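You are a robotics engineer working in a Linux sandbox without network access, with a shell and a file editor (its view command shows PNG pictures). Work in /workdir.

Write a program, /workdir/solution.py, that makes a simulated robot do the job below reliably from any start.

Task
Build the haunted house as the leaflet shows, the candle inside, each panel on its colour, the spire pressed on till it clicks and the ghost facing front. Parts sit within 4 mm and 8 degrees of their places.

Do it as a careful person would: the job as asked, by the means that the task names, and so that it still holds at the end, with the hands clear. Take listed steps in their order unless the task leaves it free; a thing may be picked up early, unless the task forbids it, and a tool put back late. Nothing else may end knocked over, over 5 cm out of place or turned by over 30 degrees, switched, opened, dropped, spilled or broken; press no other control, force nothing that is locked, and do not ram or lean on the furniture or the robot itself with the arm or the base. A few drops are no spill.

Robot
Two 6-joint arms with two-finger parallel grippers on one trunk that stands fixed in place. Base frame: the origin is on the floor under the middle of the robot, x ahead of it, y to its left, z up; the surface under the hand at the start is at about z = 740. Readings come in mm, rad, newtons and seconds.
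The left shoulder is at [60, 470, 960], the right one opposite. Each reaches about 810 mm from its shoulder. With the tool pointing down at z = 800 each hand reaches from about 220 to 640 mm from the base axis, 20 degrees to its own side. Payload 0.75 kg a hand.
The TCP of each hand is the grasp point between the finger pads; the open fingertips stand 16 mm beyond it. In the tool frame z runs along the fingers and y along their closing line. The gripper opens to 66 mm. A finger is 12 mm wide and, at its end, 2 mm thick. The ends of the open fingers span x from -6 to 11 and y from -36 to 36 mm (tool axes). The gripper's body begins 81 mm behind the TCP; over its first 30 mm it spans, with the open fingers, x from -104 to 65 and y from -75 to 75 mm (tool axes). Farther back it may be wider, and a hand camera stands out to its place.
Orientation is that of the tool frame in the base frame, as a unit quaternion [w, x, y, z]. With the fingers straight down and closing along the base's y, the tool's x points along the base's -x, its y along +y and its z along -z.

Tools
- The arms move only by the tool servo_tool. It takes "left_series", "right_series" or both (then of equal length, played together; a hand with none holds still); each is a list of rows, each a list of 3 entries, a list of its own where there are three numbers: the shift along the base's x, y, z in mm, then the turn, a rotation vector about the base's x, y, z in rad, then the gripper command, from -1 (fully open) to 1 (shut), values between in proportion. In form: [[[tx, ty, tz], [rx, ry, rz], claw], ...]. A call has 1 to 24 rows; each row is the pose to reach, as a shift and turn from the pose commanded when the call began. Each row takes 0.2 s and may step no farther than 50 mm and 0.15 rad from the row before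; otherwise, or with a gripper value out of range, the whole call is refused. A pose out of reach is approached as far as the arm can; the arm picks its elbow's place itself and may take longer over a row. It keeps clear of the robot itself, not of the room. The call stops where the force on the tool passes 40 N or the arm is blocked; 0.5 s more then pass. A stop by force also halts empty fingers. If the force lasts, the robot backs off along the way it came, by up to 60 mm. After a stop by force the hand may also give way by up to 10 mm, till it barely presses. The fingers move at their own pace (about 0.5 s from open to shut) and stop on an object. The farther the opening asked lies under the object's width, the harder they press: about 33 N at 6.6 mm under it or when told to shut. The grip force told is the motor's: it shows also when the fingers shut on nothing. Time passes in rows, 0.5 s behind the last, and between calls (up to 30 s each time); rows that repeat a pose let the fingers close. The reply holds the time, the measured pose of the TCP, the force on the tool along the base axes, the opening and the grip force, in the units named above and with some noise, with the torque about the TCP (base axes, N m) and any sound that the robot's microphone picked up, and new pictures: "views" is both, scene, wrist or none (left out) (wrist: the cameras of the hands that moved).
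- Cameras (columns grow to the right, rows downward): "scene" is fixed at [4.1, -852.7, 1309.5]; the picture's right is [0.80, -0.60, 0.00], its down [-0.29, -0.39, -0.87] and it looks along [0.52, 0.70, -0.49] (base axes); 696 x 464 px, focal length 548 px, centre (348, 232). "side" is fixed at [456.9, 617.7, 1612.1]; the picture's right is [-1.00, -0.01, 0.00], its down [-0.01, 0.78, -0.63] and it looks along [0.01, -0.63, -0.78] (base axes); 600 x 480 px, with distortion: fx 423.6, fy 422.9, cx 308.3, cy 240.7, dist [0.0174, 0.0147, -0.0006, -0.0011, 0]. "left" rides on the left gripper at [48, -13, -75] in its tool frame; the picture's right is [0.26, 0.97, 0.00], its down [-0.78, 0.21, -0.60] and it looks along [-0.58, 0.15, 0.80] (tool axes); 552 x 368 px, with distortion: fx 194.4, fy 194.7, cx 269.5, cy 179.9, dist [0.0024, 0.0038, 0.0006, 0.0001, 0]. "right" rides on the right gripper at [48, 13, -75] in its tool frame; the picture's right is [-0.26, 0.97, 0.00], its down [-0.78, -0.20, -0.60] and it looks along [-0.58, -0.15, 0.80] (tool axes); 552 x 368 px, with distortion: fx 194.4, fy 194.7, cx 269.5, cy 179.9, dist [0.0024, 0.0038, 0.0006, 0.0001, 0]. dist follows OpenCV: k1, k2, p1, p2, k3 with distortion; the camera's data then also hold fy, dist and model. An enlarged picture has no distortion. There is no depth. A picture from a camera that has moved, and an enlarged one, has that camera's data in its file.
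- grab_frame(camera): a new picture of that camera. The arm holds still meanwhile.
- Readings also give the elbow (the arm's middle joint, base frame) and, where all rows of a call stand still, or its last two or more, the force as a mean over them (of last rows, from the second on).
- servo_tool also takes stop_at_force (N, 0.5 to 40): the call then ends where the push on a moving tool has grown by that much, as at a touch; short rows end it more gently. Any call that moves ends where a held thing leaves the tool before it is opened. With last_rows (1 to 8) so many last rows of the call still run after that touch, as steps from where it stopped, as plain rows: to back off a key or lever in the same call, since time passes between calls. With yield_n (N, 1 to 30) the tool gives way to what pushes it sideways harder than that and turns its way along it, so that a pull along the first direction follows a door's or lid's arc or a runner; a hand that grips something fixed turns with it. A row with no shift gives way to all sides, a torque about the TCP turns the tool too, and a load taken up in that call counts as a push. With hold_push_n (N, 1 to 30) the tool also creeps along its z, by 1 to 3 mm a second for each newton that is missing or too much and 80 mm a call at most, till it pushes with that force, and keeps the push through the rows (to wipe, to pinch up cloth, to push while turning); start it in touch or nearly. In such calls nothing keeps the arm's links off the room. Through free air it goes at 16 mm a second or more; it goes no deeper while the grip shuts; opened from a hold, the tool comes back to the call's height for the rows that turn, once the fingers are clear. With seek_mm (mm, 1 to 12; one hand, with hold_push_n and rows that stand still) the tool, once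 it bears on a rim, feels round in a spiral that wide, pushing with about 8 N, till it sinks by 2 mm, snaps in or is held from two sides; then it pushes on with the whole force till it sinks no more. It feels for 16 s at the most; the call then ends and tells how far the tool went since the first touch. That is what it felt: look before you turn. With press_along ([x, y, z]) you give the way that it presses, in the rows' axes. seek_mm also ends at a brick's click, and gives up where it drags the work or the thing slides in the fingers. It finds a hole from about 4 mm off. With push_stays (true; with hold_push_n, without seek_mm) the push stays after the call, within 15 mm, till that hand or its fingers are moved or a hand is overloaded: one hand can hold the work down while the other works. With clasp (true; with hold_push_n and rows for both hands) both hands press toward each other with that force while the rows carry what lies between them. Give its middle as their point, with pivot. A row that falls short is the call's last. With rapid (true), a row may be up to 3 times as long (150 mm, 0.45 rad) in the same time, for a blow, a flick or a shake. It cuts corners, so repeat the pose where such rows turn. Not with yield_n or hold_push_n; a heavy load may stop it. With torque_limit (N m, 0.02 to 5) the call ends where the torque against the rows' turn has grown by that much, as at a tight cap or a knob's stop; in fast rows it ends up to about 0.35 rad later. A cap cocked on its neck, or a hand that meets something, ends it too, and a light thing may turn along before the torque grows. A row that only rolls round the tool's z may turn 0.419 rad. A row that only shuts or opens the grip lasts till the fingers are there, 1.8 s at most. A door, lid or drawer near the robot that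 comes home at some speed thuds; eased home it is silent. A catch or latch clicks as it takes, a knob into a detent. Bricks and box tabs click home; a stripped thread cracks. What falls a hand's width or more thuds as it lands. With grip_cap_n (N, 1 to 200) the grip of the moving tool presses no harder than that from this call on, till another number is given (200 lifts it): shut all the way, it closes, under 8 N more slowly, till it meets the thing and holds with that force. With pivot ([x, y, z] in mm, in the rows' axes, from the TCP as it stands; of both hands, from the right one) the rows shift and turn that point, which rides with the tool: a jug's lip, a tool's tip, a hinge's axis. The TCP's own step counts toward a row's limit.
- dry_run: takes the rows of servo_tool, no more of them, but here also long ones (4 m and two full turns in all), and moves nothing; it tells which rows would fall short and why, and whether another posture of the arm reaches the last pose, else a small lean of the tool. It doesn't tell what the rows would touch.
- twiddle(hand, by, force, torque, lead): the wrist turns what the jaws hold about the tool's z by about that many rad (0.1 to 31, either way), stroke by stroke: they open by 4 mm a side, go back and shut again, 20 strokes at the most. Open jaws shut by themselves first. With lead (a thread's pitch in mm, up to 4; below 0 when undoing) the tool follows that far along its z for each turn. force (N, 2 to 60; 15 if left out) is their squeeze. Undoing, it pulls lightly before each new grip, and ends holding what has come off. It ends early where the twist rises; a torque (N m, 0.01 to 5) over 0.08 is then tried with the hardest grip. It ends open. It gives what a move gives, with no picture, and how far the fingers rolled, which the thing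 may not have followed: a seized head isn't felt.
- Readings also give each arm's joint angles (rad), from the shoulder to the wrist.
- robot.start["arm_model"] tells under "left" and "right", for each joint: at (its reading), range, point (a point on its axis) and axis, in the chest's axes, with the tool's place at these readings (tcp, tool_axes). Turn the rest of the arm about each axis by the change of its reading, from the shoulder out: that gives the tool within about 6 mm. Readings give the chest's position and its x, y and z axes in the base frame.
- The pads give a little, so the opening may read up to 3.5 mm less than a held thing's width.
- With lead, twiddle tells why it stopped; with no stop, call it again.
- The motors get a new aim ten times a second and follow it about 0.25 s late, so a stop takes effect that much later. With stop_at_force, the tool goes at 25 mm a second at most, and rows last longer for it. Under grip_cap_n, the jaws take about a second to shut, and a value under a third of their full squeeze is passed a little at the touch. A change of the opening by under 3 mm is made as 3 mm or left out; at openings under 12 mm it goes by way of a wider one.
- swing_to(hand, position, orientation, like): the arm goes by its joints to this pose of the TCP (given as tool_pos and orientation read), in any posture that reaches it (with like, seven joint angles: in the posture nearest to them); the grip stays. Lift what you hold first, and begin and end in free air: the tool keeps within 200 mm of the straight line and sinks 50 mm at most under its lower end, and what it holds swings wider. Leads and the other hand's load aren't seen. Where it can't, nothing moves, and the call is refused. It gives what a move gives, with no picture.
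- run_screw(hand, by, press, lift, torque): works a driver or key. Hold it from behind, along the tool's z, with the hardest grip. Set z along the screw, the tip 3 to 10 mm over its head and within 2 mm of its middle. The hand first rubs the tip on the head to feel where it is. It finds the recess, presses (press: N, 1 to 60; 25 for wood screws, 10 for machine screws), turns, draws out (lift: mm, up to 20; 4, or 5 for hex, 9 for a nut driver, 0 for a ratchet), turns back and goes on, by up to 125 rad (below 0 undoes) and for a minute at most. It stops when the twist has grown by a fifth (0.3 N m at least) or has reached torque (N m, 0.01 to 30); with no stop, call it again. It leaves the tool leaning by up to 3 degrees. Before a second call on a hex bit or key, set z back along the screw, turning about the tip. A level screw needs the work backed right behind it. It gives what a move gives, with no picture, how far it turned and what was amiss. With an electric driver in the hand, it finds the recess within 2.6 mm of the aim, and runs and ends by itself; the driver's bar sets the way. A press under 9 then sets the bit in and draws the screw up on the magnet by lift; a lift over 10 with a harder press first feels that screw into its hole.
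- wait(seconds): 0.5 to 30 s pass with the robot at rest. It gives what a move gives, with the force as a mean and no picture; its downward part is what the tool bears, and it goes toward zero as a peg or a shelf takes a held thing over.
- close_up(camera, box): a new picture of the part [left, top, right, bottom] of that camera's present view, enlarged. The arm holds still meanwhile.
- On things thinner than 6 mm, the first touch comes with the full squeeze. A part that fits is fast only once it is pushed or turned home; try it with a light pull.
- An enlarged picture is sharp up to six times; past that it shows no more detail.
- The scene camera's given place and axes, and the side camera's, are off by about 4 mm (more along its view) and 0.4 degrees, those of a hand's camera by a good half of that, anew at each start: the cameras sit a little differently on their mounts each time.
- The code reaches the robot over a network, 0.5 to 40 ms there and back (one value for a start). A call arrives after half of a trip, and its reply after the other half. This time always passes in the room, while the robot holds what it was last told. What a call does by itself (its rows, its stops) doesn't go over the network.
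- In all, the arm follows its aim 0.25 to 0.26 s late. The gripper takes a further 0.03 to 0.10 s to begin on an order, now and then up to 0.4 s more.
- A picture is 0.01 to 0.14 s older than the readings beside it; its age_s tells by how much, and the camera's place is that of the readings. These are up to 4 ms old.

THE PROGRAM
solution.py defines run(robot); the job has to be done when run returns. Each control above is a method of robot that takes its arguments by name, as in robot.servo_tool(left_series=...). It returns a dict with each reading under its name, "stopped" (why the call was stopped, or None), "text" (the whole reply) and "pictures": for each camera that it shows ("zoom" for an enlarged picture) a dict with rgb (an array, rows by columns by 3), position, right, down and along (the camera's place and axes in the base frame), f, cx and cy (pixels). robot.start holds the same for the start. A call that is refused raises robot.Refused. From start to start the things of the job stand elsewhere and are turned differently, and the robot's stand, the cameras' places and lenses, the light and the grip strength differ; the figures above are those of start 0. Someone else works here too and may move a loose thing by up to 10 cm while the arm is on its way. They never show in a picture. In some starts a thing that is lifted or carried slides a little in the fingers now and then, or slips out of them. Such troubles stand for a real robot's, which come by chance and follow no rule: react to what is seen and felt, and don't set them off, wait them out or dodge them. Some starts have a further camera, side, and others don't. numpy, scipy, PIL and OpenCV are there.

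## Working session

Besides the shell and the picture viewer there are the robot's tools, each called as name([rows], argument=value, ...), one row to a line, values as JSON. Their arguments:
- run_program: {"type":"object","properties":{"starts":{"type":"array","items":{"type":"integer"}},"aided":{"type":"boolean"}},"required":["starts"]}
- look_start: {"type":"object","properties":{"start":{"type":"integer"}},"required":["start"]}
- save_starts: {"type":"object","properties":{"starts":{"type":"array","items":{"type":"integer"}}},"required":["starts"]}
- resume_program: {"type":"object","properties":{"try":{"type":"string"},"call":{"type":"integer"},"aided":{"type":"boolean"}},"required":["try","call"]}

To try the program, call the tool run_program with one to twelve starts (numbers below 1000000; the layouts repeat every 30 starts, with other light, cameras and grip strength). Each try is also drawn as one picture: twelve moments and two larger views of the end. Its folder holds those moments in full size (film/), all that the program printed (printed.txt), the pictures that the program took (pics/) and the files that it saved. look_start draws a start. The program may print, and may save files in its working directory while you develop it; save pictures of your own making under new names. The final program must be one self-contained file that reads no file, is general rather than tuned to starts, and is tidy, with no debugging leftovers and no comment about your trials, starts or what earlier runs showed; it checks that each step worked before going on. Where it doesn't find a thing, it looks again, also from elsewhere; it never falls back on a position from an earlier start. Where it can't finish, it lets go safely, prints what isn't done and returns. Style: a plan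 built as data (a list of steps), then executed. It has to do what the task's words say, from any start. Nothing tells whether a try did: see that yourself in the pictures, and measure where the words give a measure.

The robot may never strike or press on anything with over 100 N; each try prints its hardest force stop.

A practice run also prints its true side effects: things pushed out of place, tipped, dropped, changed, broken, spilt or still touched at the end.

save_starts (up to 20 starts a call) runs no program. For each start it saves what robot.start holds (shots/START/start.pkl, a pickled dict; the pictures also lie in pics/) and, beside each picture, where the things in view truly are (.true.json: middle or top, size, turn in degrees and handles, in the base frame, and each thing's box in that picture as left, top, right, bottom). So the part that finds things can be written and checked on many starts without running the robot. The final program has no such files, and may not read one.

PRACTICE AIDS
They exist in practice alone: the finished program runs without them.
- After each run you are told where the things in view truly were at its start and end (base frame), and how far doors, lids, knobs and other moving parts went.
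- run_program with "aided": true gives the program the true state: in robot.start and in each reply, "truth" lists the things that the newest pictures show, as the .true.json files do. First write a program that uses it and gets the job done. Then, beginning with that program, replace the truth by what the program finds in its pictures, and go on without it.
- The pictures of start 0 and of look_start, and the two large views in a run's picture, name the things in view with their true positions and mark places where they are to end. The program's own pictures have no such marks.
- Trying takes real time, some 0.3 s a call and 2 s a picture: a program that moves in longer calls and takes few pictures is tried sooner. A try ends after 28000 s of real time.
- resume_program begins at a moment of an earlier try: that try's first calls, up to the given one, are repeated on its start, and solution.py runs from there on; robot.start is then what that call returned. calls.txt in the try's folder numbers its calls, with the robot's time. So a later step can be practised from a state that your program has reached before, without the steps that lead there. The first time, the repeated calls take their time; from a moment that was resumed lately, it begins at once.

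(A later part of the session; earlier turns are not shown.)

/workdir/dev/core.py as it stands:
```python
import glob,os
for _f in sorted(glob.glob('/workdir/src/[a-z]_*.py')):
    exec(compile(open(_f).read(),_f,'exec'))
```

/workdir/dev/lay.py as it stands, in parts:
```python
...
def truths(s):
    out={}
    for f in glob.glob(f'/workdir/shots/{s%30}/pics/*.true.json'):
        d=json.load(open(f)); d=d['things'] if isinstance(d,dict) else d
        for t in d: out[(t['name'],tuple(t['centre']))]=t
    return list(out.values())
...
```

run_program(starts=[0,7,8,4])

```text
start 0: the program ran to its end; ended at 1182 s after 714 calls; force stops 1, the hardest at 48 N; side effects: none; picture: runs/021_start0/film.png
truly, at the start (base frame, mm): haunted house base middle [445.0, -40.0, 761.0], turned -25.0 degrees; battery candle middle [304.0, 161.0, 767.0], turned -84.0 degrees; corner post middle [587.0, -282.0, 810.0], turned -89.0 degrees; corner post middle [588.0, -340.0, 810.0], turned -89.0 degrees; corner post middle [590.0, -398.0, 810.0], turned -89.0 degrees; corner post middle [591.0, -456.0, 810.0], turned -89.0 degrees; door panel middle [546.0, 362.0, 795.0], turned -91.0 degrees; bat panel middle [450.0, 364.0, 795.0], turned -91.0 degrees; cat panel middle [594.0, 362.0, 795.0], turned -91.0 degrees; web panel middle [498.0, 363.0, 795.0], turned -91.0 degrees; ceiling plate middle [331.0, 291.0, 784.0], turned -96.0 degrees; house roof middle [353.0, -418.0, 775.0], turned 167.0 degrees; bare tree middle [595.0, 238.0, 811.0], turned -91.0 degrees; little ghost middle [579.0, -542.0, 773.0], turned -34.0 degrees; picket fence middle [451.0, 240.0, 773.0], turned -91.0 degrees; picket fence middle [523.0, 239.0, 773.0], turned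 -91.0 degrees
truly, at the end (base frame, mm): haunted house base middle [387.0, 16.0, 761.0], turned -19.0 degrees; battery candle middle [400.0, 55.0, 785.0], turned -34.0 degrees; corner post middle [336.0, 23.0, 822.0], turned -19.0 degrees; corner post middle [431.0, -9.0, 822.0], turned -19.0 degrees; corner post middle [369.0, 118.0, 822.0], turned 71.0 degrees; corner post middle [465.0, 85.0, 822.0], turned -109.0 degrees; door panel middle [383.0, 7.0, 821.0], turned -19.0 degrees; bat panel middle [448.0, 38.0, 821.0], turned -109.0 degrees; cat panel middle [353.0, 71.0, 821.0], turned -109.0 degrees; web panel middle [416.0, 102.0, 821.0], turned -19.0 degrees; ceiling plate middle [401.0, 54.0, 916.0], turned -20.0 degrees; house roof middle [400.0, 54.0, 913.0], turned -19.0 degrees; bare tree middle [595.0, 238.0, 811.0], turned -91.0 degrees; little ghost middle [579.0, -542.0, 773.0], turned -34.0 degrees; picket fence middle [451.0, 240.0, 773.0], turned -91.0 degrees; picket fence middle [523.0, 239.0, 773.0], turned -91.0 degrees
the spire is not where it was; trying again
the spire is nowhere to be seen; trying again
the spire is nowhere to be seen; trying again
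the spire is nowhere to be seen; trying again
the spire is nowhere to be seen; trying again
the spire is nowhere to be seen; trying again
the spire is nowhere to be seen; trying again
Stopped: the spire is not in its place. Not done: install spire, install pumpkin, install ghost, install tree, install fence 1, install fence 2, inspect base
time 1820 cpu 79

start 7: the program ran to its end; ended at 1235 s after 760 calls; force stops 1, the hardest at 49 N; side effects: none; picture: runs/021_start7/film.png
truly, at the start (base frame, mm): haunted house base middle [423.0, 6.0, 761.0], turned 81.0 degrees; battery candle middle [311.0, 235.0, 767.0], turned 11.0 degrees; corner post middle [581.0, -215.0, 810.0], turned -75.0 degrees; corner post middle [596.0, -271.0, 810.0], turned -75.0 degrees; corner post middle [611.0, -327.0, 810.0], turned -75.0 degrees; corner post middle [626.0, -383.0, 810.0], turned -75.0 degrees; door panel middle [589.0, 371.0, 795.0], turned -93.0 degrees; bat panel middle [493.0, 376.0, 795.0], turned -93.0 degrees; cat panel middle [637.0, 368.0, 795.0], turned -93.0 degrees; web panel middle [541.0, 374.0, 795.0], turned -93.0 degrees; ceiling plate middle [356.0, 415.0, 784.0], turned -34.0 degrees; house roof middle [321.0, -391.0, 775.0], turned -91.0 degrees; bare tree middle [632.0, 244.0, 811.0], turned -93.0 degrees; little ghost middle [554.0, -372.0, 780.0], turned -75.0 degrees; picket fence middle [488.0, 253.0, 773.0], turned -93.0 degrees; picket fence middle [560.0, 248.0, 773.0], turned -93.0 degrees
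truly, at the end (base frame, mm): haunted house base middle [423.0, 6.0, 761.0], turned 81.0 degrees; battery candle middle [384.0, 12.0, 785.0], turned -3.0 degrees; corner post middle [424.0, -45.0, 822.0], turned -10.0 degrees; corner post middle [440.0, 53.0, 822.0], turned -9.0 degrees; corner post middle [325.0, -30.0, 822.0], turned -9.0 degrees; corner post middle [342.0, 70.0, 822.0], turned -9.0 degrees; door panel middle [432.0, 4.0, 821.0], turned -99.0 degrees; bat panel middle [390.0, 61.0, 821.0], turned -9.0 degrees; cat panel middle [374.0, -37.0, 821.0], turned -9.0 degrees; web panel middle [333.0, 20.0, 821.0], turned -99.0 degrees; ceiling plate middle [382.0, 12.0, 916.0], turned 80.0 degrees; house roof middle [382.0, 12.0, 913.0], turned -99.0 degrees; bare tree middle [632.0, 244.0, 811.0], turned -93.0 degrees; little ghost middle [554.0, -372.0, 780.0], turned -75.0 degrees; picket fence middle [488.0, 252.0, 773.0], turned -93.0 degrees; picket fence middle [560.0, 248.0, 773.0], turned -93.0 degrees
the ceiling is not where it was; trying again
the spire is not where it was; trying again
the spire is nowhere to be seen; trying again
the spire is nowhere to be seen; trying again
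the spire is nowhere to be seen; trying again
the spire is nowhere to be seen; trying again
the spire is nowhere to be seen; trying again
the spire is nowhere to be seen; trying again
Stopped: the spire is not in its place. Not done: install spire, install pumpkin, install ghost, install tree, install fence 1, install fence 2, inspect base
time 1849 cpu 77

start 8: the program ran to its end; ended at 870 s after 559 calls; force stops 1, the hardest at 48 N; side effects: none; picture: runs/021_start8/film.png
truly, at the start (base frame, mm): haunted house base middle [401.0, -45.0, 761.0], turned -2.0 degrees; battery candle middle [287.0, 132.0, 767.0], turned -107.0 degrees; corner post middle [577.0, -325.0, 810.0], turned -92.0 degrees; corner post middle [575.0, -383.0, 810.0], turned -92.0 degrees; corner post middle [572.0, -441.0, 810.0], turned -92.0 degrees; corner post middle [570.0, -499.0, 810.0], turned -92.0 degrees; door panel middle [557.0, 303.0, 795.0], turned -85.0 degrees; bat panel middle [462.0, 294.0, 795.0], turned -85.0 degrees; cat panel middle [605.0, 307.0, 795.0], turned -85.0 degrees; web panel middle [510.0, 298.0, 795.0], turned -85.0 degrees; ceiling plate middle [352.0, 385.0, 784.0], turned 93.0 degrees; house roof middle [372.0, -403.0, 775.0], turned 2.0 degrees; bare tree middle [618.0, 183.0, 811.0], turned -85.0 degrees; little ghost middle [504.0, -467.0, 780.0], turned -92.0 degrees; picket fence middle [475.0, 171.0, 773.0], turned -85.0 degrees; picket fence middle [546.0, 177.0, 773.0], turned -85.0 degrees
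truly, at the end (base frame, mm): haunted house base middle [385.0, -11.0, 761.0], turned -1.0 degrees; battery candle middle [385.0, 30.0, 785.0], turned -145.0 degrees; corner post middle [335.0, -21.0, 822.0], turned -1.0 degrees; corner post middle [435.0, -22.0, 822.0], turned -1.0 degrees; corner post middle [336.0, 80.0, 822.0], turned -1.0 degrees; corner post middle [437.0, 78.0, 822.0], turned 89.0 degrees; door panel middle [384.0, -21.0, 821.0], turned -1.0 degrees; bat panel middle [436.0, 29.0, 821.0], turned -91.0 degrees; cat panel middle [335.0, 30.0, 821.0], turned -91.0 degrees; web panel middle [386.0, 79.0, 821.0], turned -1.0 degrees; ceiling plate middle [386.0, 29.0, 916.0], turned -91.0 degrees; house roof middle [386.0, 29.0, 913.0], turned 179.0 degrees; bare tree middle [618.0, 183.0, 811.0], turned -85.0 degrees; little ghost middle [504.0, -467.0, 780.0], turned -92.0 degrees; picket fence middle [475.0, 171.0, 773.0], turned -85.0 degrees; picket fence middle [546.0, 177.0, 773.0], turned -85.0 degrees
the spire is not where it was; trying again
there is no way to move the spire; trying again
there is no way to move the spire; trying again
there is no way to move the spire; trying again
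there is no way to move the spire; trying again
there is no way to move the spire; trying again
there is no way to move the spire; trying again
Stopped: the spire is not in its place. Not done: install spire, install pumpkin, install ghost, install tree, install fence 1, install fence 2, inspect base
time 1389 cpu 65

start 4: the program ran to its end; ended at 1223 s after 838 calls; force stops 2, the hardest at 51 N; side effects: house pumpkin on the floor; picture: runs/021_start4/film.png
truly, at the start (base frame, mm): haunted house base middle [459.0, -9.0, 761.0], turned 84.0 degrees; battery candle middle [333.0, 218.0, 767.0], turned 50.0 degrees; corner post middle [632.0, -273.0, 810.0], turned -98.0 degrees; corner post middle [624.0, -330.0, 810.0], turned -98.0 degrees; corner post middle [615.0, -387.0, 810.0], turned -98.0 degrees; corner post middle [607.0, -445.0, 810.0], turned -98.0 degrees; door panel middle [573.0, 397.0, 795.0], turned -101.0 degrees; bat panel middle [479.0, 416.0, 795.0], turned -101.0 degrees; cat panel middle [621.0, 388.0, 795.0], turned -101.0 degrees; web panel middle [526.0, 406.0, 795.0], turned -101.0 degrees; ceiling plate middle [330.0, 358.0, 784.0], turned -103.0 degrees; house roof middle [408.0, -344.0, 775.0], turned -173.0 degrees; bare tree middle [599.0, 266.0, 811.0], turned -101.0 degrees; little ghost middle [513.0, -510.0, 754.0], turned -8.0 degrees; picket fence middle [458.0, 294.0, 773.0], turned -101.0 degrees; picket fence middle [528.0, 280.0, 773.0], turned -101.0 degrees
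truly, at the end (base frame, mm): haunted house base middle [368.0, 52.0, 761.0], turned 81.0 degrees; battery candle middle [329.0, 59.0, 785.0], turned 125.0 degrees; corner post middle [369.0, 1.0, 822.0], turned -9.0 degrees; corner post middle [385.0, 99.0, 822.0], turned -9.0 degrees; corner post middle [270.0, 17.0, 822.0], turned -9.0 degrees; corner post middle [287.0, 116.0, 822.0], turned -9.0 degrees; door panel middle [378.0, 50.0, 821.0], turned -99.0 degrees; bat panel middle [335.0, 107.0, 821.0], turned 171.0 degrees; cat panel middle [319.0, 9.0, 821.0], turned 171.0 degrees; web panel middle [279.0, 66.0, 821.0], turned 81.0 degrees; ceiling plate middle [417.0, 200.0, 816.0], turned 77.0 degrees; house roof middle [416.0, 198.0, 814.0], turned 78.0 degrees; bare tree middle [599.0, 266.0, 811.0], turned -101.0 degrees; little ghost middle [513.0, -510.0, 754.0], turned -8.0 degrees; picket fence middle [458.0, 294.0, 773.0], turned -101.0 degrees; picket fence middle [528.0, 280.0, 773.0], turned -101.0 degrees
the post 4 is not where it was; trying again
the spire does not go in; trying again
the spire does not go in; trying again
the spire does not go in; trying again
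the base is not where it was; trying again
the base is not where it was; trying again
Stopped: the spire is not in its place. Not done: install spire, install pumpkin, install ghost, install tree, install fence 1, install fence 2, inspect base
the spire slipped out
time 2187 cpu 101
```

```bash
cd /workdir && grep -h "=====\|PLACED\|TROUBLE\|route\|tow\|STOP\|SOUND" runs/021_start0/log.txt | cut -c1-200; sed -n '/===== install spire/,$p' runs/021_start0/log.txt | head -70 | cut -c1-200
```

```text
   0 ===== survey base 0 cpu 0
 168 ===== install candle 61 cpu 16
 169 route candle 2.2 ['left']
 233 PLACED candle [ 0.7 -0.3  0.8  0.2  0.2  0.3]
 233 ===== slide base 94 cpu 18
 238 tow [-56.6  58.7   0.   -0.   -0.    5.2] 15.35889061127935
 275 towed [-59.9  60.1   0. ] [-61.6  60.7   0. ] 5.28118066460374 [ 8.  -7.   0.3]
 290 tow [0. 0. 0. 0. 0. 0.] 0.0
 290 ===== install post 1 114 cpu 28
 291 route post 1 0.0 ['right']
 374 PLACED post 1 [ 0.3  0.3  0.  -0.1  0.  -0.6]
 374 ===== install post 2 156 cpu 31
 374 route post 2 0.0 ['right']
 435 PLACED post 2 [-0.4 -0.  -0.1 -0.1  0.1  0. ]
 435 ===== install post 3 185 cpu 32
 435 route post 3 1.2 ['right']
 516 PLACED post 3 [-0.  -0.  -0.1  0.  -0.1 -0.3]
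 516 ===== install post 4 217 cpu 35
 516 route post 4 1.4 ['right']
 608 PLACED post 4 [-0.3  0.1 -0.3  0.2  0.1  0.1]
 608 ===== slide panel rack 262 cpu 37
 611 tow [0. 0. 0. 0. 0. 0.] 0.0
 611 ===== install yellow panel 262 cpu 40
 611 route yellow panel 0.2 ['left']
 702 PLACED yellow panel [-2.2  0.8 -0.6  0.2  1.2  0.2]
 702 ===== install green panel 298 cpu 43
 702 route green panel 0.1 ['left']
 791 PLACED green panel [ 0.   0.  -0.6  0.1 -0.1 -0.5]
 791 ===== install orange panel 334 cpu 45
 792 route orange panel 0.4 ['left']
 890 PLACED orange panel [ 0.4  1.  -0.8  0.1  0.   0.1]
 890 ===== install purple panel 372 cpu 48
 891 route purple panel 1.4 ['left']
 997 PLACED purple panel [-0.5  0.2 -0.4 -0.1 -0.1  0. ]
 997 ===== install ceiling 411 cpu 51
 997 route ceiling 0.2 ['left']
1088 PLACED ceiling [ 0.1  0.5 -1.   0.   0.2  0.4]
1088 ===== install roof 445 cpu 54
1088 route roof 0.3 ['right']
1198 PLACED roof [ 0.1  0.5 -2.3 -0.4  0.5 -0.7]
1198 ===== install spire 486 cpu 56
1199 route spire 4.0 ['right']
1282   SOUND heard: snap
1305   STOP right stopped in row 6 (right hand): the force on the tool passed its limit at 48 N (the readings are from after the stop); the commanded pose is now the measured one opening 21.3 [405.7  
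1312   SOUND heard: pop
1328   SOUND heard: thud
1332 TROUBLE the spire is not where it was
1423 TROUBLE the spire is nowhere to be seen
1502 TROUBLE the spire is nowhere to be seen
1579 TROUBLE the spire is nowhere to be seen
1655 TROUBLE the spire is nowhere to be seen
1734 TROUBLE the spire is nowhere to be seen
1813 TROUBLE the spire is nowhere to be seen
1198 ===== install spire 486 cpu 56
1199 route spire 4.0 ['right']
1215   p158 r post rack sh 0.97 n 228 su 1 [-0.1 -0.9 -0.1  0.1  0.   0.2]
1215   p158 r spire sh 0.86 n 62 su 1 [ 0.1 -0.7 -0.4  0.1  0.3 -0.2]
1218   p159 r post rack sh 0.94 n 233 su 0 [ 0.2 -0.3 -0.   0.  -0.1  0. ]
1218   p159 r spire sh 0.87 n 64 su 0 [ 0.1 -0.6 -0.2  0.3 -0.  -0. ]
1221 reach miss [ 0.8 -0.2 -0.9] [-0.2 -0.   0.2]
1224 grip 21.3 [ 0.8 -0.  -0.9 -0.  -0.2 -0. ]
1225   p160 r spire sh 0.97 n 35 su 0 [-0.1  0.   0.5  0.1 -0.3  0. ]
1231   p161 r spire sh 0.98 n 48 su 0 [-0.1 -0.   0.1  0.8  0.2  0. ]
1249   p162 l base sh 1.00 n 20 su 0 [ 0.3 -0.   0.  -0.  -0.   0. ]
1249   p162 l roof sh 0.92 n 193 su 4 [ 0.5  0.9 -0.7 -0.3  0.  -0.3]
1249   p162 l ceiling sh 0.94 n 19 su 0 [ 0.2  0.3 -0.2 -0.   0.  -0. ]
1249   p162 l ceiling sh 0.88 n 17 su 0 [ 0.2  0.4 -0.1 -0.   0.  -0. ]
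1249   p162 l spire sh 1.00 n 37 su 1 [-1.   0.2  0.1  0.  -1.  -0. ]
1250   p163 r base sh 0.00 n 0 su 0 [0. 0. 0. 0. 0. 0.]
1250   p163 r roof sh 0.96 n 106 su 1 [ 0.5 -0.4  0.1 -0.2  0.  -0. ]
1250   p163 r ceiling sh 1.00 n 18 su 0 [-0.2  0.1 -0.2 -0.  -0.   0. ]
1250   p163 r ceiling sh 1.00 n 18 su 0 [-0.5  0.2 -0.2 -0.  -0.   0. ]
1250   p163 r spire sh 1.00 n 48 su 0 [ 0.2  0.  -0.2 -0.   0.2  0. ]
1253 miss 16 [ -0.    0.6 -15.1] [-0.1 -0.3  0. ]
1256   p164 l base sh 1.00 n 20 su 0 [ 0.1 -0.1  0.  -0.  -0.  -0. ]
1256   p164 l roof sh 0.92 n 184 su 0 [-0.1  0.2 -0.1 -0.1 -0.  -0. ]
1256   p164 l ceiling sh 0.73 n 11 su 0 [ 0.1  0.1 -0.1 -0.  -0.  -0. ]
1256   p164 l ceiling sh 0.73 n 11 su 0 [ 0.1  0.3 -0.  -0.  -0.  -0. ]
1256   p164 l spire sh 0.96 n 32 su 0 [-0.2  0.2 -0.1  0.1 -0.7 -0.1]
1257   p165 r base sh 0.00 n 0 su 0 [0. 0. 0. 0. 0. 0.]
1257   p165 r roof sh 0.89 n 120 su 1 [ 0.1 -0.4  0.2 -0.2 -0.  -0.1]
1257   p165 r ceiling sh 1.00 n 17 su 0 [-0.2  0.1 -0.2 -0.  -0.   0. ]
1257   p165 r ceiling sh 1.00 n 17 su 0 [-0.4  0.2 -0.2 -0.  -0.   0. ]
1257   p165 r spire sh 1.00 n 49 su 0 [ 0.1 -0.  -0.1 -0.1  0.3 -0. ]
1257 miss 10 [-0.3  1.  -9.5] [0.4 0.2 0. ]
1259 miss 6 [ 1.2  0.5 -4.4] [ 0.4 -0.3 -0.3]
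1261 miss 3 [-0.2 -1.1 -4.5] [-0.4  0.2 -0.2]
1265    at 0 left [ 0.7 -0.6  3.5] [-1.9 -2.   4.5]
1270    at 0 left [ 0.6 -0.3  3.3] [-2.3 -6.3  7.9]
1275    at 0 left [ 0.7 -0.5  3.2] [ 0.1 -0.5 14.1]
1282   SOUND heard: snap
1288 press 8 [405.5  51.5 964.5] [ 4.5  7.4 22.1] False
1296 press 14 [405.7  51.  963.6] [ 5.7 11.2 36.2] False
1305   STOP right stopped in row 6 (right hand): the force on the tool passed its limit at 48 N (the readings are from after the stop); the commanded pose is now the measured one opening 21.3 [405.7  
1305 press 20 [405.2  51.2 963.5] [ 6.6 11.7 42.2] False
1312   SOUND heard: pop
1312 press 26 [407.2  42.7 975.5] [ 4.8  7.1 16. ] False
1319 press 32 [402.2  34.2 973.7] [ 6.4  9.7 22.4] False
1328   SOUND heard: thud
1332   p166 l base sh 1.00 n 26 su 0 [-0.3  0.1 -0.   0.   0.  -0. ]
1332   p166 l spire sh 0.06 n 9 su 5 [ 2.1  2.3 -2.7 -0.9  0.5 -0.2]
1332   p166 l spire sh 0.10 n 11 su 6 [ 7.4  0.6 -3.  -0.5  1.4 -0. ]
1332   p166 l spire sh 0.08 n 9 su 3 [ 9.   1.4 -7.7 -1.9 -4.9 -0.3]
1332   p167 r base sh 0.00 n 0 su 0 [0. 0. 0. 0. 0. 0.]
1332   p167 r base sh 0.00 n 0 su 0 [0. 0. 0. 0. 0. 0.]
1332   p167 r spire sh 0.00 n 0 su 0 [0. 0. 0. 0. 0. 0.]
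1332   p167 r spire sh 0.00 n 0 su 0 [0. 0. 0. 0. 0. 0.]
1332   p167 r spire sh 0.00 n 0 su 0 [0. 0. 0. 0. 0. 0.]
1332 TROUBLE the spire is not where it was
1346   p168 l base sh 0.98 n 304 su 1 [-1.  -0.3  0.1 -0.   0.1  0.3]
1351   p169 l spire sh 0.00 n 3 su 0 [-0.3 -0.2 -0.   0.1 -0.1  0.1]
1351   p169 l spire sh 0.05 n 4 su 4 [ 4.1  5.  -0.2 -4.1  2.4 -0. ]
1351   p169 l spire sh 0.08 n 12 su 2 [ 2.7  8.8 -1.2 -5.9 -0.6  0.6]
1356   p170 l spire sh 0.00 n 0 su 0 [ 0.  0.  0. -0.  0.  0.]
1356   p170 l spire sh 0.27 n 17 su 9 [ 1.1  9.8 -2.1 -3.9 -2.7 -0.8]
1356   p170 l spire sh 0.08 n 8 su 3 [  0.5   9.5  -1.4 -13.3  -3.2   5.9]
1368   p172 l spire sh 0.22 n 18 su 0 [-1.3 -0.6  0.   0.  -0.  -0.3]
1368   p172 l spire sh 0.20 n 17 su 2 [ 1.  -9.1  0.2  0.1 -0.  -0.6]
1423 search spire False
1423 TROUBLE the spire is nowhere to be seen
1434   p182 l base sh 0.98 n 304 su 0 [-0.4 -0.1  0.1 -0.   0.1  0. ]
1449   p184 l spire sh 0.22 n 21 su 0 [-2.4  0.3 -0.2 -0.   0.1 -0.9]
1502 search spire False
```

View /workdir/runs/021_start0/film.png

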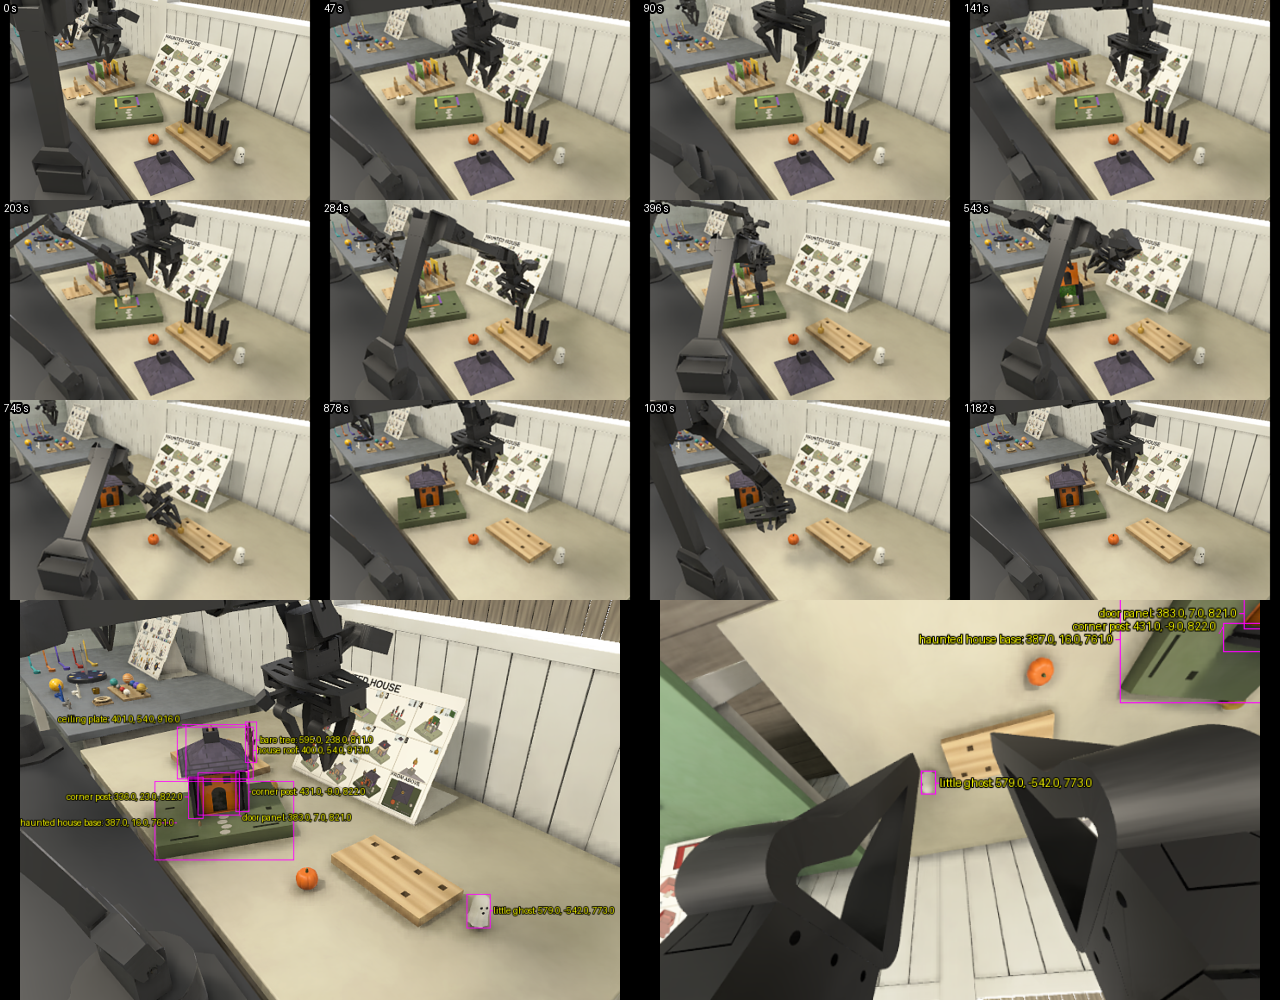

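```bash
cd /workdir/dev && python - <<'E'
from lay import *
for t in truths(0): print(t['name'],t['centre'],t.get('size'),{k:v for k,v in t.items() if k not in('name','centre','size','box','yaw')})
E
cd ..; for s in 7 8 4; do echo == $s; grep -h "PLACED\|TROUBLE\|route\|tow\|STOP\|SOUND\|press" runs/021_start$s/log.txt | cut -c1-130 | head -70; done
```

```text
haunted house base [445.0, -40.0, 761.0] [280.0, 220.0, 43.0] {'tilt': 0, 'foot_top_z': [740.0, 783.0]}
battery candle [304.0, 161.0, 767.0] [38.0, 38.0, 55.0] {'tilt': 0, 'foot_top_z': [740.0, 795.0]}
corner post [587.0, -282.0, 810.0] [20.0, 20.0, 126.0] {'tilt': 0, 'foot_top_z': [747.0, 873.0]}
corner post [588.0, -340.0, 810.0] [20.0, 20.0, 126.0] {'tilt': 0, 'foot_top_z': [747.0, 873.0]}
corner post [590.0, -398.0, 810.0] [20.0, 20.0, 126.0] {'tilt': 0, 'foot_top_z': [747.0, 873.0]}
corner post [591.0, -456.0, 810.0] [20.0, 20.0, 126.0] {'tilt': 0, 'foot_top_z': [747.0, 873.0]}
door panel [546.0, 362.0, 795.0] [89.0, 4.0, 99.0] {'tilt': 3, 'foot_top_z': [746.0, 845.0]}
bat panel [450.0, 364.0, 795.0] [89.0, 4.0, 99.0] {'tilt': 3, 'foot_top_z': [746.0, 845.0]}
cat panel [594.0, 362.0, 795.0] [89.0, 4.0, 99.0] {'tilt': 3, 'foot_top_z': [746.0, 845.0]}
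web panel [498.0, 363.0, 795.0] [89.0, 4.0, 99.0] {'tilt': 3, 'foot_top_z': [746.0, 845.0]}
ceiling plate [331.0, 291.0, 784.0] [130.0, 130.0, 88.0] {'tilt': 0, 'foot_top_z': [740.0, 828.0]}
house roof [353.0, -418.0, 775.0] [148.0, 148.0, 70.0] {'tilt': 0, 'foot_top_z': [740.0, 810.0]}
bare tree [595.0, 238.0, 811.0] [54.0, 6.0, 128.0] {'tilt': 0, 'foot_top_z': [747.0, 875.0]}
little ghost [579.0, -542.0, 773.0] [34.0, 34.0, 66.0] {'tilt': 0, 'foot_top_z': [740.0, 806.0]}
picket fence [451.0, 240.0, 773.0] [80.0, 6.0, 53.0] {'tilt': 0, 'foot_top_z': [747.0, 800.0]}
picket fence [523.0, 239.0, 773.0] [80.0, 6.0, 53.0] {'tilt': 0, 'foot_top_z': [747.0, 800.0]}
== 7
 192 route candle 1.5 ['left']
 257 PLACED candle [-0.5  0.4  0.8  0.1 -0.2 -0.2]
 261 tow [0. 0. 0. 0. 0. 0.] 0.0
 261 route post 1 0.0 ['right']
 331 PLACED post 1 [-0.2 -0.  -0.1 -0.1 -0.   0.2]
 331 route post 2 1.3 ['right']
 398 PLACED post 2 [-0.4  0.2  0.1  0.  -0.  -0.4]
 398 route post 3 0.0 ['right']
 460 PLACED post 3 [-0.  -0.1  0.1 -0.1  0.  -0.3]
 460 route post 4 0.0 ['right']
 527 PLACED post 4 [-0.3 -0.1  0.3 -0.1  0.   0. ]
 530 tow [0. 0. 0. 0. 0. 0.] 0.0
 530 route yellow panel 2.2 ['left']
 642 PLACED yellow panel [-0.2 -1.  -1.1 -0.7  0.1 -0.5]
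 642 route green panel 0.1 ['left']
 724 PLACED green panel [-1.5  0.3 -0.8  0.   0.9  0.2]
 725 route orange panel 0.8 ['left']
 845 PLACED orange panel [-0.2  0.  -1.2 -0.5 -0.   0.3]
 845 route purple panel 0.1 ['left']
 939 PLACED purple panel [ 0.   0.  -0.8 -0.  -0.2 -0.2]
 939 route ceiling 0.3 ['left']
 959 TROUBLE the ceiling is not where it was
 964 route ceiling 0.4 ['left']
1066 PLACED ceiling [ 0.  -0.6 -1.  -0.  -0.1 -0.1]
1067 route roof 0.3 ['right']
1193 PLACED roof [-0.8  0.5 -2.3 -0.2  0.3 -0.5]
1193 route spire 3.9 ['right']
1281   SOUND heard: snap
1287 press 8 [380.8   8.8 963.5] [ 3.4  6.2 21.8] False
1292 press 14 [380.4   7.8 963.4] [ 6.3  9.7 34.9] False
1298   STOP right stopped in row 6 (right hand): the force on the tool passed its limit at 49 N (the readings are from after the s
1298 press 20 [380.1   7.2 963.5] [ 7.7  9.5 40.1] False
1305   SOUND heard: pop
1305 press 26 [377.2   4.6 964.9] [ 4.   6.7 12.3] False
1312 press 32 [371.8  -4.9 962.4] [ 3.8  7.2 19.2] False
1320   SOUND heard: thud
1324 TROUBLE the spire is not where it was
1416 TROUBLE the spire is nowhere to be seen
1503 TROUBLE the spire is nowhere to be seen
1585 TROUBLE the spire is nowhere to be seen
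1671 TROUBLE the spire is nowhere to be seen
1755 TROUBLE the spire is nowhere to be seen
1837 TROUBLE the spire is nowhere to be seen
== 8
 197 route candle 1.9 ['left']
 264 PLACED candle [ 0.6 -0.2  0.7  0.2  0.1  0.1]
 268 tow [-14.3  30.    0.    0.   -0.    1. ] 0.6574640689483076
 298 towed [-15.  30.   0.] [-18.7  35.6   0. ] 1.232561719331331 [  5.8 -10.4   1.5]
 318 tow [0. 0. 0. 0. 0. 0.] 0.0
 318 route post 1 0.0 ['right']
 395 PLACED post 1 [ 0.   0.4  0.  -0.1  0.   0.7]
 395 route post 2 0.0 ['right']
 464 PLACED post 2 [ 0.   0.2 -0.  -0.1  0.1 -0.4]
 464 route post 3 0.1 ['right']
 530 PLACED post 3 [ 0.1  0.3 -0.2 -0.2  0.1 -0.1]
 531 route post 4 1.3 ['right']
 600 PLACED post 4 [-0.3  0.  -0.1  0.1  0.  -0.1]
 602 tow [0. 0. 0. 0. 0. 0.] 0.0
 603 route yellow panel 0.2 ['left']
 693 PLACED yellow panel [ 0.5 -0.  -0.7 -0.1 -0.1 -0. ]
 694 route green panel 0.1 ['left']
 788 PLACED green panel [ 0.   0.1 -0.6  0.3 -0.2 -0.1]
 789 route orange panel 1.0 ['left']
 889 PLACED orange panel [ 0.   0.5 -1.4 -0.1 -0.1 -0.3]
 890 route purple panel 0.4 ['left']
 984 PLACED purple panel [-0.1  0.  -1.1 -0.   0.   0. ]
 984 route ceiling 0.2 ['left']
1066 PLACED ceiling [-0.4  0.2 -0.9 -0.  -0.   0.1]
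1066 route roof 0.4 ['right']
1191 PLACED roof [-0.5  0.2 -1.7 -0.4  0.5 -1. ]
1192 route spire 3.7 ['right']
1292   SOUND heard: snap
1298 press 8 [383.9  27.5 965.1] [ 3.   5.7 18.9] False
1303 press 14 [383.9  27.4 963.2] [ 3.8  8.2 33.6] False
1310   STOP right stopped in row 6 (right hand): the force on the tool passed its limit at 48 N (the readings are from after the s
1310   SOUND heard: pop
1310 press 20 [383.5  26.5 963.7] [ 4.8 11.4 41.1] False
1316 press 26 [382.6  22.9 964.7] [ 4.1  6.  12.4] False
1324   SOUND heard: snap
1324 press 32 [376.9  16.8 965.7] [ 5.6 10.5 21.3] False
1329   SOUND heard: pop
1333   SOUND heard: thud
1337 TROUBLE the spire is not where it was
1379 route spire inf ['left']
1379 TROUBLE there is no way to move the spire
1379 route spire inf ['left']
1379 TROUBLE there is no way to move the spire
1379 route spire inf ['left']
1379 TROUBLE there is no way to move the spire
1380 route spire inf ['left']
1380 TROUBLE there is no way to move the spire
1380 route spire inf ['left']
1380 TROUBLE there is no way to move the spire
1381 route spire inf ['left']
1381 TROUBLE there is no way to move the spire
== 4
 217 route candle 2.1 ['left']
 299 PLACED candle [ 0.4 -0.5  0.8  0.2  0.2 -0.1]
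 303 tow [-90.3  57.7   0.    0.    0.   -3.2] 21.358410130971208
 307 route pumpkin 1.4 ['left']
 408 towed [-90.  60.   0.] [-89.   58.8   0. ] -3.1833634597979423 [ 4.  -8.6  4.8]
 428 tow [0. 0. 0. 0. 0. 0.] 0.0
 428 route post 1 0.0 ['right']
 511 PLACED post 1 [ 0.2  0.3 -0.  -0.   0.  -0. ]
 512 route post 2 0.9 ['right']
 604 PLACED post 2 [-0.3 -0.  -0.4  0.1 -0.  -0.2]
 605 route post 3 0.0 ['right']
 670 PLACED post 3 [-0.4 -0.2 -0.2 -0.  -0.  -0.2]
 670 route post 4 0.2 ['right']
 736 route post 4 0.0 ['left']
 749 TROUBLE the post 4 is not where it was
 766 route post 4 0.0 ['left']
 813   SOUND heard: thud
 835 PLACED post 4 [-0.1 -0.5 -0.8  0.3  0.1 -1.7]
 838 tow [0. 0. 0. 0. 0. 0.] 0.0
 838 route yellow panel 0.6 ['left']
 937 PLACED yellow panel [-0.  -0.  -1.   0.2 -0.2 -0.7]
 938 route green panel 0.1 ['left']
1028 PLACED green panel [-2.4  0.4 -0.4  0.1  1.2 -0.2]
1028 route orange panel 0.1 ['left']
1119 PLACED orange panel [ 0.4 -0.1 -0.8  0.1 -0.6 -0.4]
1120 route purple panel 0.1 ['left']
1215 PLACED purple panel [ 0.   0.  -0.7 -0.3 -0.1 -0. ]
1215 route ceiling 0.2 ['left']
1295 PLACED ceiling [-0.3  0.2 -1.6 -0.1 -0.1  0.1]
1295 route roof 0.2 ['right']
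1393 PLACED roof [-1.  -0.2 -2.  -0.1  0.5 -0.6]
1394 route spire 3.7 ['right']
1479   SOUND heard: snap
1483 press 8 [323.2  53.2 968. ] [ 2.5  4.8 19.4] False
1489 press 14 [321.7  51.5 963.4] [ 3.2  6.6 30.1] False
1496   STOP right stopped in row 6 (right hand): the force on the tool passed its limit at 50 N (the readings are from after the s
1496 press 20 [320.7  48.3 964.2] [ 6.2 14.2 41.1] False
1503 press 26 [319.1  42.2 965.8] [ 2.8  8.8 11.5] False
1511 press 32 [317.   29.8 975.8] [ 4.1  6.9 25.7] False
1522 route spire 1.9 ['left']
1668 TROUBLE the spire does not go in
1669 route spire 2.0 ['left']
1764 TROUBLE the spire does not go in
1765 route spire 2.0 ['left']
1867 TROUBLE the spire does not go in
1868 route spire 1.9 ['left']
1987 press 8 [326.7  59.7 974.3] [ 2.8 -3.9 19.6] False
1991 press 14 [323.3  63.  971.8] [ 3.9 -6.9 33.9] False
1997   STOP left stopped in row 4 (left hand): the force on the tool passed its limit at 51 N (the readings are from after the sto
1997 press 20 [320.2  65.  972.2] [ 0.6 -1.1  5.8] False
2003 press 26 [317.2  65.8 973.9] [ 2.7 -2.6 15.9] False
2009 press 32 [312.2  70.7 973.3] [ 2.5 -3.5 23.1] False
2025 route spire 2.0 ['left']
2071 TROUBLE the base is not where it was
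2097 route spire 1.1 ['left']
2128 TROUBLE the base is not where it was
2137 route spire 1.3 ['left']
2181   STOP left stopped in row 11 (left hand): the held thing left the tool; the commanded pose is now the measured one opening 0
```

```bash
cd /workdir && sed -n '/===== install post 4/,/===== slide panel/p' runs/021_start4/log.txt | cut -c1-150; sed -n '/route pumpkin/,/towed/p' runs/021_start4/log.txt | cut -c1-150; ls runs/021_start4/film
```

```text
 670 ===== install post 4 282 cpu 47
 670 route post 4 0.2 ['right']
 678   p99 r post rack sh 0.99 n 181 su 0 [-0.7  0.  -0.1  0.   0.   0. ]
 678   p99 r post 4 sh 0.91 n 75 su 0 [ 0.3 -0.1  0.  -0.1 -0.  -0. ]
 680   p100 r post rack sh 1.00 n 165 su 0 [ 0.   0.1 -0.1  0.  -0.  -0. ]
 680   p100 r post 4 sh 0.91 n 77 su 0 [ 0.1 -0.  -0.   0.   0.  -0. ]
 682   p101 r post rack sh 0.99 n 155 su 0 [ 0.2 -0.2  0.1  0.  -0.  -0. ]
 682   p101 r post 4 sh 0.93 n 83 su 0 [-0.  -0.   0.1 -0.   0.  -0. ]
 685 reach miss [-0.1 -0.7 -0.1] [-0.2 -0.   0.1]
 688 grip 19.1 [-0.1 -0.  -0.1  0.  -0.1 -0. ]
 689   p102 r post 4 sh 0.94 n 48 su 0 [-1.1 -0.8 -0.1 -0.5  0.4  0.1]
 695   p103 r post 4 sh 0.99 n 48 su 0 [-0.2  0.   0.  -0.   0.   0. ]
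 714   p104 l base sh 0.98 n 315 su 0 [-0.1  0.6  0.1  0.  -0.  -0. ]
 714   p104 l post 4 sh 0.41 n 45 su 0 [ 0.3 -0.2 -0.   0.3 -0.   0. ]
 714   p104 l post 4 sh 0.40 n 43 su 2 [-1.4 -6.1 -0.5 -0.3  0.5 -0. ]
 714   p104 l post 4 sh 0.71 n 69 su 32 [-10.4  -8.6  -8.4  -1.6   5.5  22.3]
 715   p105 r base sh 0.99 n 295 su 0 [-0.3 -0.  -0.3  0.   0.1  0. ]
 715   p105 r post 4 sh 0.99 n 41 su 0 [-0.1  0.   0.1  0.2  0.  -0. ]
 718 miss 16 [  0.4   0.1 -16.1] [ 0.1  0.3 -0.1]
 720   p106 l base sh 1.00 n 276 su 0 [ 0.2 -0.   0.1  0.  -0.1 -0. ]
 720   p106 l post 4 sh 0.58 n 63 su 0 [-0.1  0.2 -0.1 -0.2 -0.   0.1]
 721   p107 r base sh 1.00 n 271 su 0 [-0.1 -0.1 -0.1  0.   0.1  0. ]
 721   p107 r post 4 sh 0.99 n 45 su 0 [-0.1 -0.2  0.  -0.1  0.1  0.1]
 721 miss 10 [-0.2  0.3 -8.2] [-0.   0.1 -0.4]
 723 miss 6 [-0.5  0.2 -5. ] [ 0.1 -0.1 -0.1]
 725 miss 3 [-0.1  0.6 -2. ] [0.1 0.1 0. ]
 729    at 0 left [0.2 0.8 0.2] [ 0.  -2.4  6.6]
 735   p108 l base sh 0.99 n 229 su 0 [ 0.3  0.1  0.  -0.1 -0.   0. ]
 735   p108 l post 4 sh 0.47 n 101 su 0 [-0.4  0.  -0.4  0.1 -0.1 -0.2]
 735   p108 l post 4 sh 0.40 n 77 su 0 [-0.9 -0.2 -0.4 -0.1  0.2 -0.3]
 735   p108 l post 4 sh 0.69 n 99 su 8 [-4.6 -4.7 -5.1  0.1 -0.1 26.9]
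 736   p109 r base sh 0.99 n 184 su 0 [-0.3 -0.3  0.  -0.   0.1 -0. ]
 736   p109 r post 4 sh 0.15 n 27 su 6 [ 9.   6.3  6.  -1.  -1.4  4.3]
 736   p109 r post 4 sh 0.71 n 70 su 24 [  8.5  13.2  -1.8  -1.7   0.5 -10.8]
 736 route post 4 0.0 ['left']
 748   p110 l base sh 0.82 n 224 su 0 [ 0.6 -0.2 -0.1 -0.  -0.   0.1]
 749   p110 l post 4 sh 0.16 n 15 su 8 [-2.2 -0.4  1.4  0.6 -0.9 -0.2]
 749   p110 l post 4 sh 0.21 n 22 su 4 [-4.1 -5.5  0.6 -0.3  0.4  0.4]
 749   p110 l post 4 sh 0.13 n 12 su 3 [ -5.3 -13.5   0.4  -0.    0.   -2.9]
 749 TROUBLE the post 4 is not where it was
 755   p111 l base sh 0.94 n 559 su 0 [ 0.3  0.3  0.1  0.  -0.  -0. ]
 765   p112 l post 4 sh 0.57 n 30 su 5 [-3.4 -2.1  0.5 -0.3 -1.2 -0.9]
 766 route post 4 0.0 ['left']
 772   p113 l base sh 0.91 n 469 su 1 [ 0.9  0.3  0.2 -0.1 -0.   0. ]
 772   p113 l post 4 sh 0.57 n 49 su 5 [-2.5 -1.3 -0.2 -0.1  0.5  1.5]
 775   p114 l base sh 0.88 n 363 su 0 [-0.1 -0.2  0.2  0.   0.   0. ]
 775   p114 l post 4 sh 0.45 n 24 su 3 [-2.  -1.3 -0.2 -0.4  0.2 -0.3]
 775   p114 l post 4 sh 0.60 n 35 su 5 [ 0.5 -6.8  1.  -0.2  0.3 -0.6]
 778   p115 l base sh 0.97 n 324 su 0 [ 0.3  0.3 -0.1  0.   0.  -0. ]
 778   p115 l post 4 sh 0.53 n 30 su 0 [-0.4 -0.3 -0.3 -0.1  0.2 -0.1]
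 778   p115 l post 4 sh 0.52 n 31 su 0 [-0.4 -0.2 -0.2 -0.1  0.1 -0.1]
 778   p115 l post 4 sh 0.55 n 33 su 4 [ 1.7 -4.1  0.4 -0.   0.2 -0.2]
 780 reach miss [ 0.8 -0.4  1.4] [0.1 0.1 0.1]
 785 grip 20.6 [ 0.8 -0.   1.4  0.   0.1 -0. ]
 786   p116 l post 4 sh 0.53 n 28 su 10 [-0.2  3.2  2.8  2.7  1.  -0.2]
 786   p116 l post 4 sh 0.58 n 31 su 8 [-0.4  3.9  3.2  2.8  1.  -0.2]
 792   p117 l post 4 sh 0.81 n 41 su 2 [-0.2 -1.5  1.  -1.8  0.4 -0.3]
 809   p118 r base sh 0.90 n 246 su 26 [-4.1  5.   0.5  0.1  0.1  1. ]
 809   p118 r post 4 sh 0.87 n 85 su 5 [ 1.7 -2.3 -0.1 -1.9 -0.1  2.2]
 810   p119 l base sh 0.96 n 267 su 14 [-0.4  2.9  0.2  0.1 -0.1  0.5]
 810   p119 l post 4 sh 0.90 n 38 su 1 [-0.1  0.1 -0.2 -0.2 -0.1 -0.1]
 813   SOUND heard: thud
 813 miss 16 [  0.7  -1.3 -15.9] [-0.3  0.2 -0.1]
 817   p120 r base sh 0.98 n 231 su 0 [ 0.   0.2 -0.1 -0.1 -0.   0. ]
 817   p120 r post 4 sh 0.85 n 73 su 1 [ 0.1 -0.3 -0.4 -0.4  0.1  0.7]
 817   p121 l base sh 1.00 n 237 su 2 [-0.1  0.7  0.1  0.  -0.   0.2]
 817   p121 l post 4 sh 0.98 n 42 su 0 [ 0.1 -0.2  0.3 -0.  -0.1 -0.1]
 817 miss 10 [ -0.6   0.6 -11.3] [ 0.4 -0.1 -0.3]
 819 miss 6 [-0.4 -0.3 -7.1] [-0.   0.2  0.4]
 821 miss 3 [-0.4 -0.1 -4.3] [-0.   0.2  0. ]
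 824    at 0 left [-0.4 -0.8  3.1] [-0.1  0.7  5.4]
 827    at 0 left [-0.7  0.1 -0.2] [ 0.6 -1.8  8. ]
 834   p122 r base sh 1.00 n 216 su 0 [-0.   0.  -0.1 -0.1 -0.  -0.1]
 834   p122 r post 4 sh 0.76 n 105 su 1 [-0.7  0.2 -0.4  0.1 -0.1  2.1]
 835   p123 l base sh 0.99 n 276 su 1 [-0.3  0.5 -0.2 -0.  -0.   0.1]
 835   p123 l post 4 sh 0.80 n 94 su 3 [ 0.9  0.6  1.5 -0.4 -0.1 -0.3]
 835 PLACED post 4 [-0.1 -0.5 -0.8  0.3  0.1 -1.7]
 835 ===== slide panel rack 355 cpu 53
 307 route pumpkin 1.4 ['left']
 323   p47 l pumpkin sh 0.74 n 82 su 1 [-0.3 -1.  -0.4 -0.  -0.  -0.3]
 326   p48 l pumpkin sh 0.74 n 85 su 2 [ 0.4 -0.6 -0.8  0.  -0.  -0.3]
 328   p49 l pumpkin sh 0.77 n 93 su 2 [ 0.2 -0.2 -0.9  0.1 -0.  -0.3]
 330 reach miss [-0.5  1.1  1.3] [-0.   0.   0.1]
 333 grip 37.8 [-0.5  0.   1.3  0.   0.  -0. ]
 333   p50 l pumpkin sh 0.86 n 51 su 1 [ 0.  -0.5 -0.7 -0.2  0.4 -0.1]
 338   p51 l pumpkin sh 0.96 n 57 su 0 [-0.2  0.  -0.1  0.1  0.3 -0.1]
 350   p52 r base sh 0.88 n 408 su 1 [ 0.1  0.3  0.  -0.1 -0.1 -0. ]
 350   p52 r pumpkin sh 0.98 n 44 su 1 [ 0.1  0.   0.4 -1.3 -0.9 -0.1]
 351   p53 l base sh 0.97 n 250 su 1 [ 1.   0.5  0.1  0.  -0.  -0. ]
 351   p53 l pumpkin sh 0.94 n 51 su 1 [-0.2  0.5 -0.3  0.7  0.2  0.1]
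 354 miss 16 [  0.3   0.6 -16.7] [ 0.1 -0.1  0.3]
 357   p54 r base sh 0.88 n 409 su 0 [-0.1  0.2  0.2 -0.1 -0.   0.1]
 357   p54 r pumpkin sh 0.97 n 39 su 0 [ 0.4 -0.4  0.  -0.5 -0.4  0.1]
 357   p55 l base sh 0.99 n 249 su 1 [ 0.4 -0.2  0.1  0.  -0.   0. ]
 357   p55 l pumpkin sh 0.86 n 52 su 1 [-0.3  0.5 -0.2  0.7  0.3  0.1]
 357 miss 10 [ -1.1  -0.1 -10.8] [0.1 0.4 0.1]
 360 miss 6 [-0.2  0.4 -6.8] [ 0.1  0.1 -0.1]
 362 miss 3 [ 0.3  0.2 -3.3] [ 0.  -0.  -0.1]
 363    at 0 left [0.7 0.  1.6] [ 0.8 -0.3  1. ]
 365    at 0 left [0.8 0.  0.3] [ 1.1 -0.3  9.8]
 372   p56 r base sh 0.82 n 414 su 0 [-0.1 -0.1  0.2 -0.1 -0.1  0. ]
 372   p56 r pumpkin sh 0.84 n 89 su 1 [-0.8 -0.8  0.9  0.5 -0.2  0.1]
 373   p57 l base sh 0.97 n 212 su 0 [ 0.5  0.   0.2 -0.  -0.   0.1]
 373   p57 l pumpkin sh 0.89 n 106 su 1 [-0.   0.8  0.4 -0.  -0.2 -0.6]
 389   p58 r base sh 1.00 n 699 su 2 [-0.2 -0.9 -0.2  0.   0.2 -0. ]
 389   p58 r candle sh 1.00 n 78 su 0 [-0.   0.  -0.2 -0.   0.1  0.4]
 392   p59 r base sh 1.00 n 488 su 0 [-0.2 -0.2 -0.2 -0.  -0.1 -0.1]
 392   p59 r candle sh 1.00 n 83 su 0 [ 0.1  0.1 -0.1  0.1  0.   0.2]
 393   p60 r base sh 1.00 n 447 su 0 [-0.2 -0.1  0.  -0.  -0.  -0. ]
 393   p60 r candle sh 1.00 n 83 su 0 [-0.   0.1  0.1  0.   0.1  0.1]
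 396 reach miss [1.1 0.2 1.4] [-0.1  0.1 -0. ]
 399 grip 35.9 [ 1.1  0.   1.4 -0.   0.1  0. ]
 408 towed [-90.  60.   0.] [-89.   58.8   0. ] -3.1833634597979423 [ 4.  -8.6  4.8]
00_0s.png
01_43s.png
02_88s.png
03_140s.png
04_205s.png
05_295s.png
06_413s.png
07_572s.png
08_787s.png
09_924s.png
10_1080s.png
11_1223s.png
```

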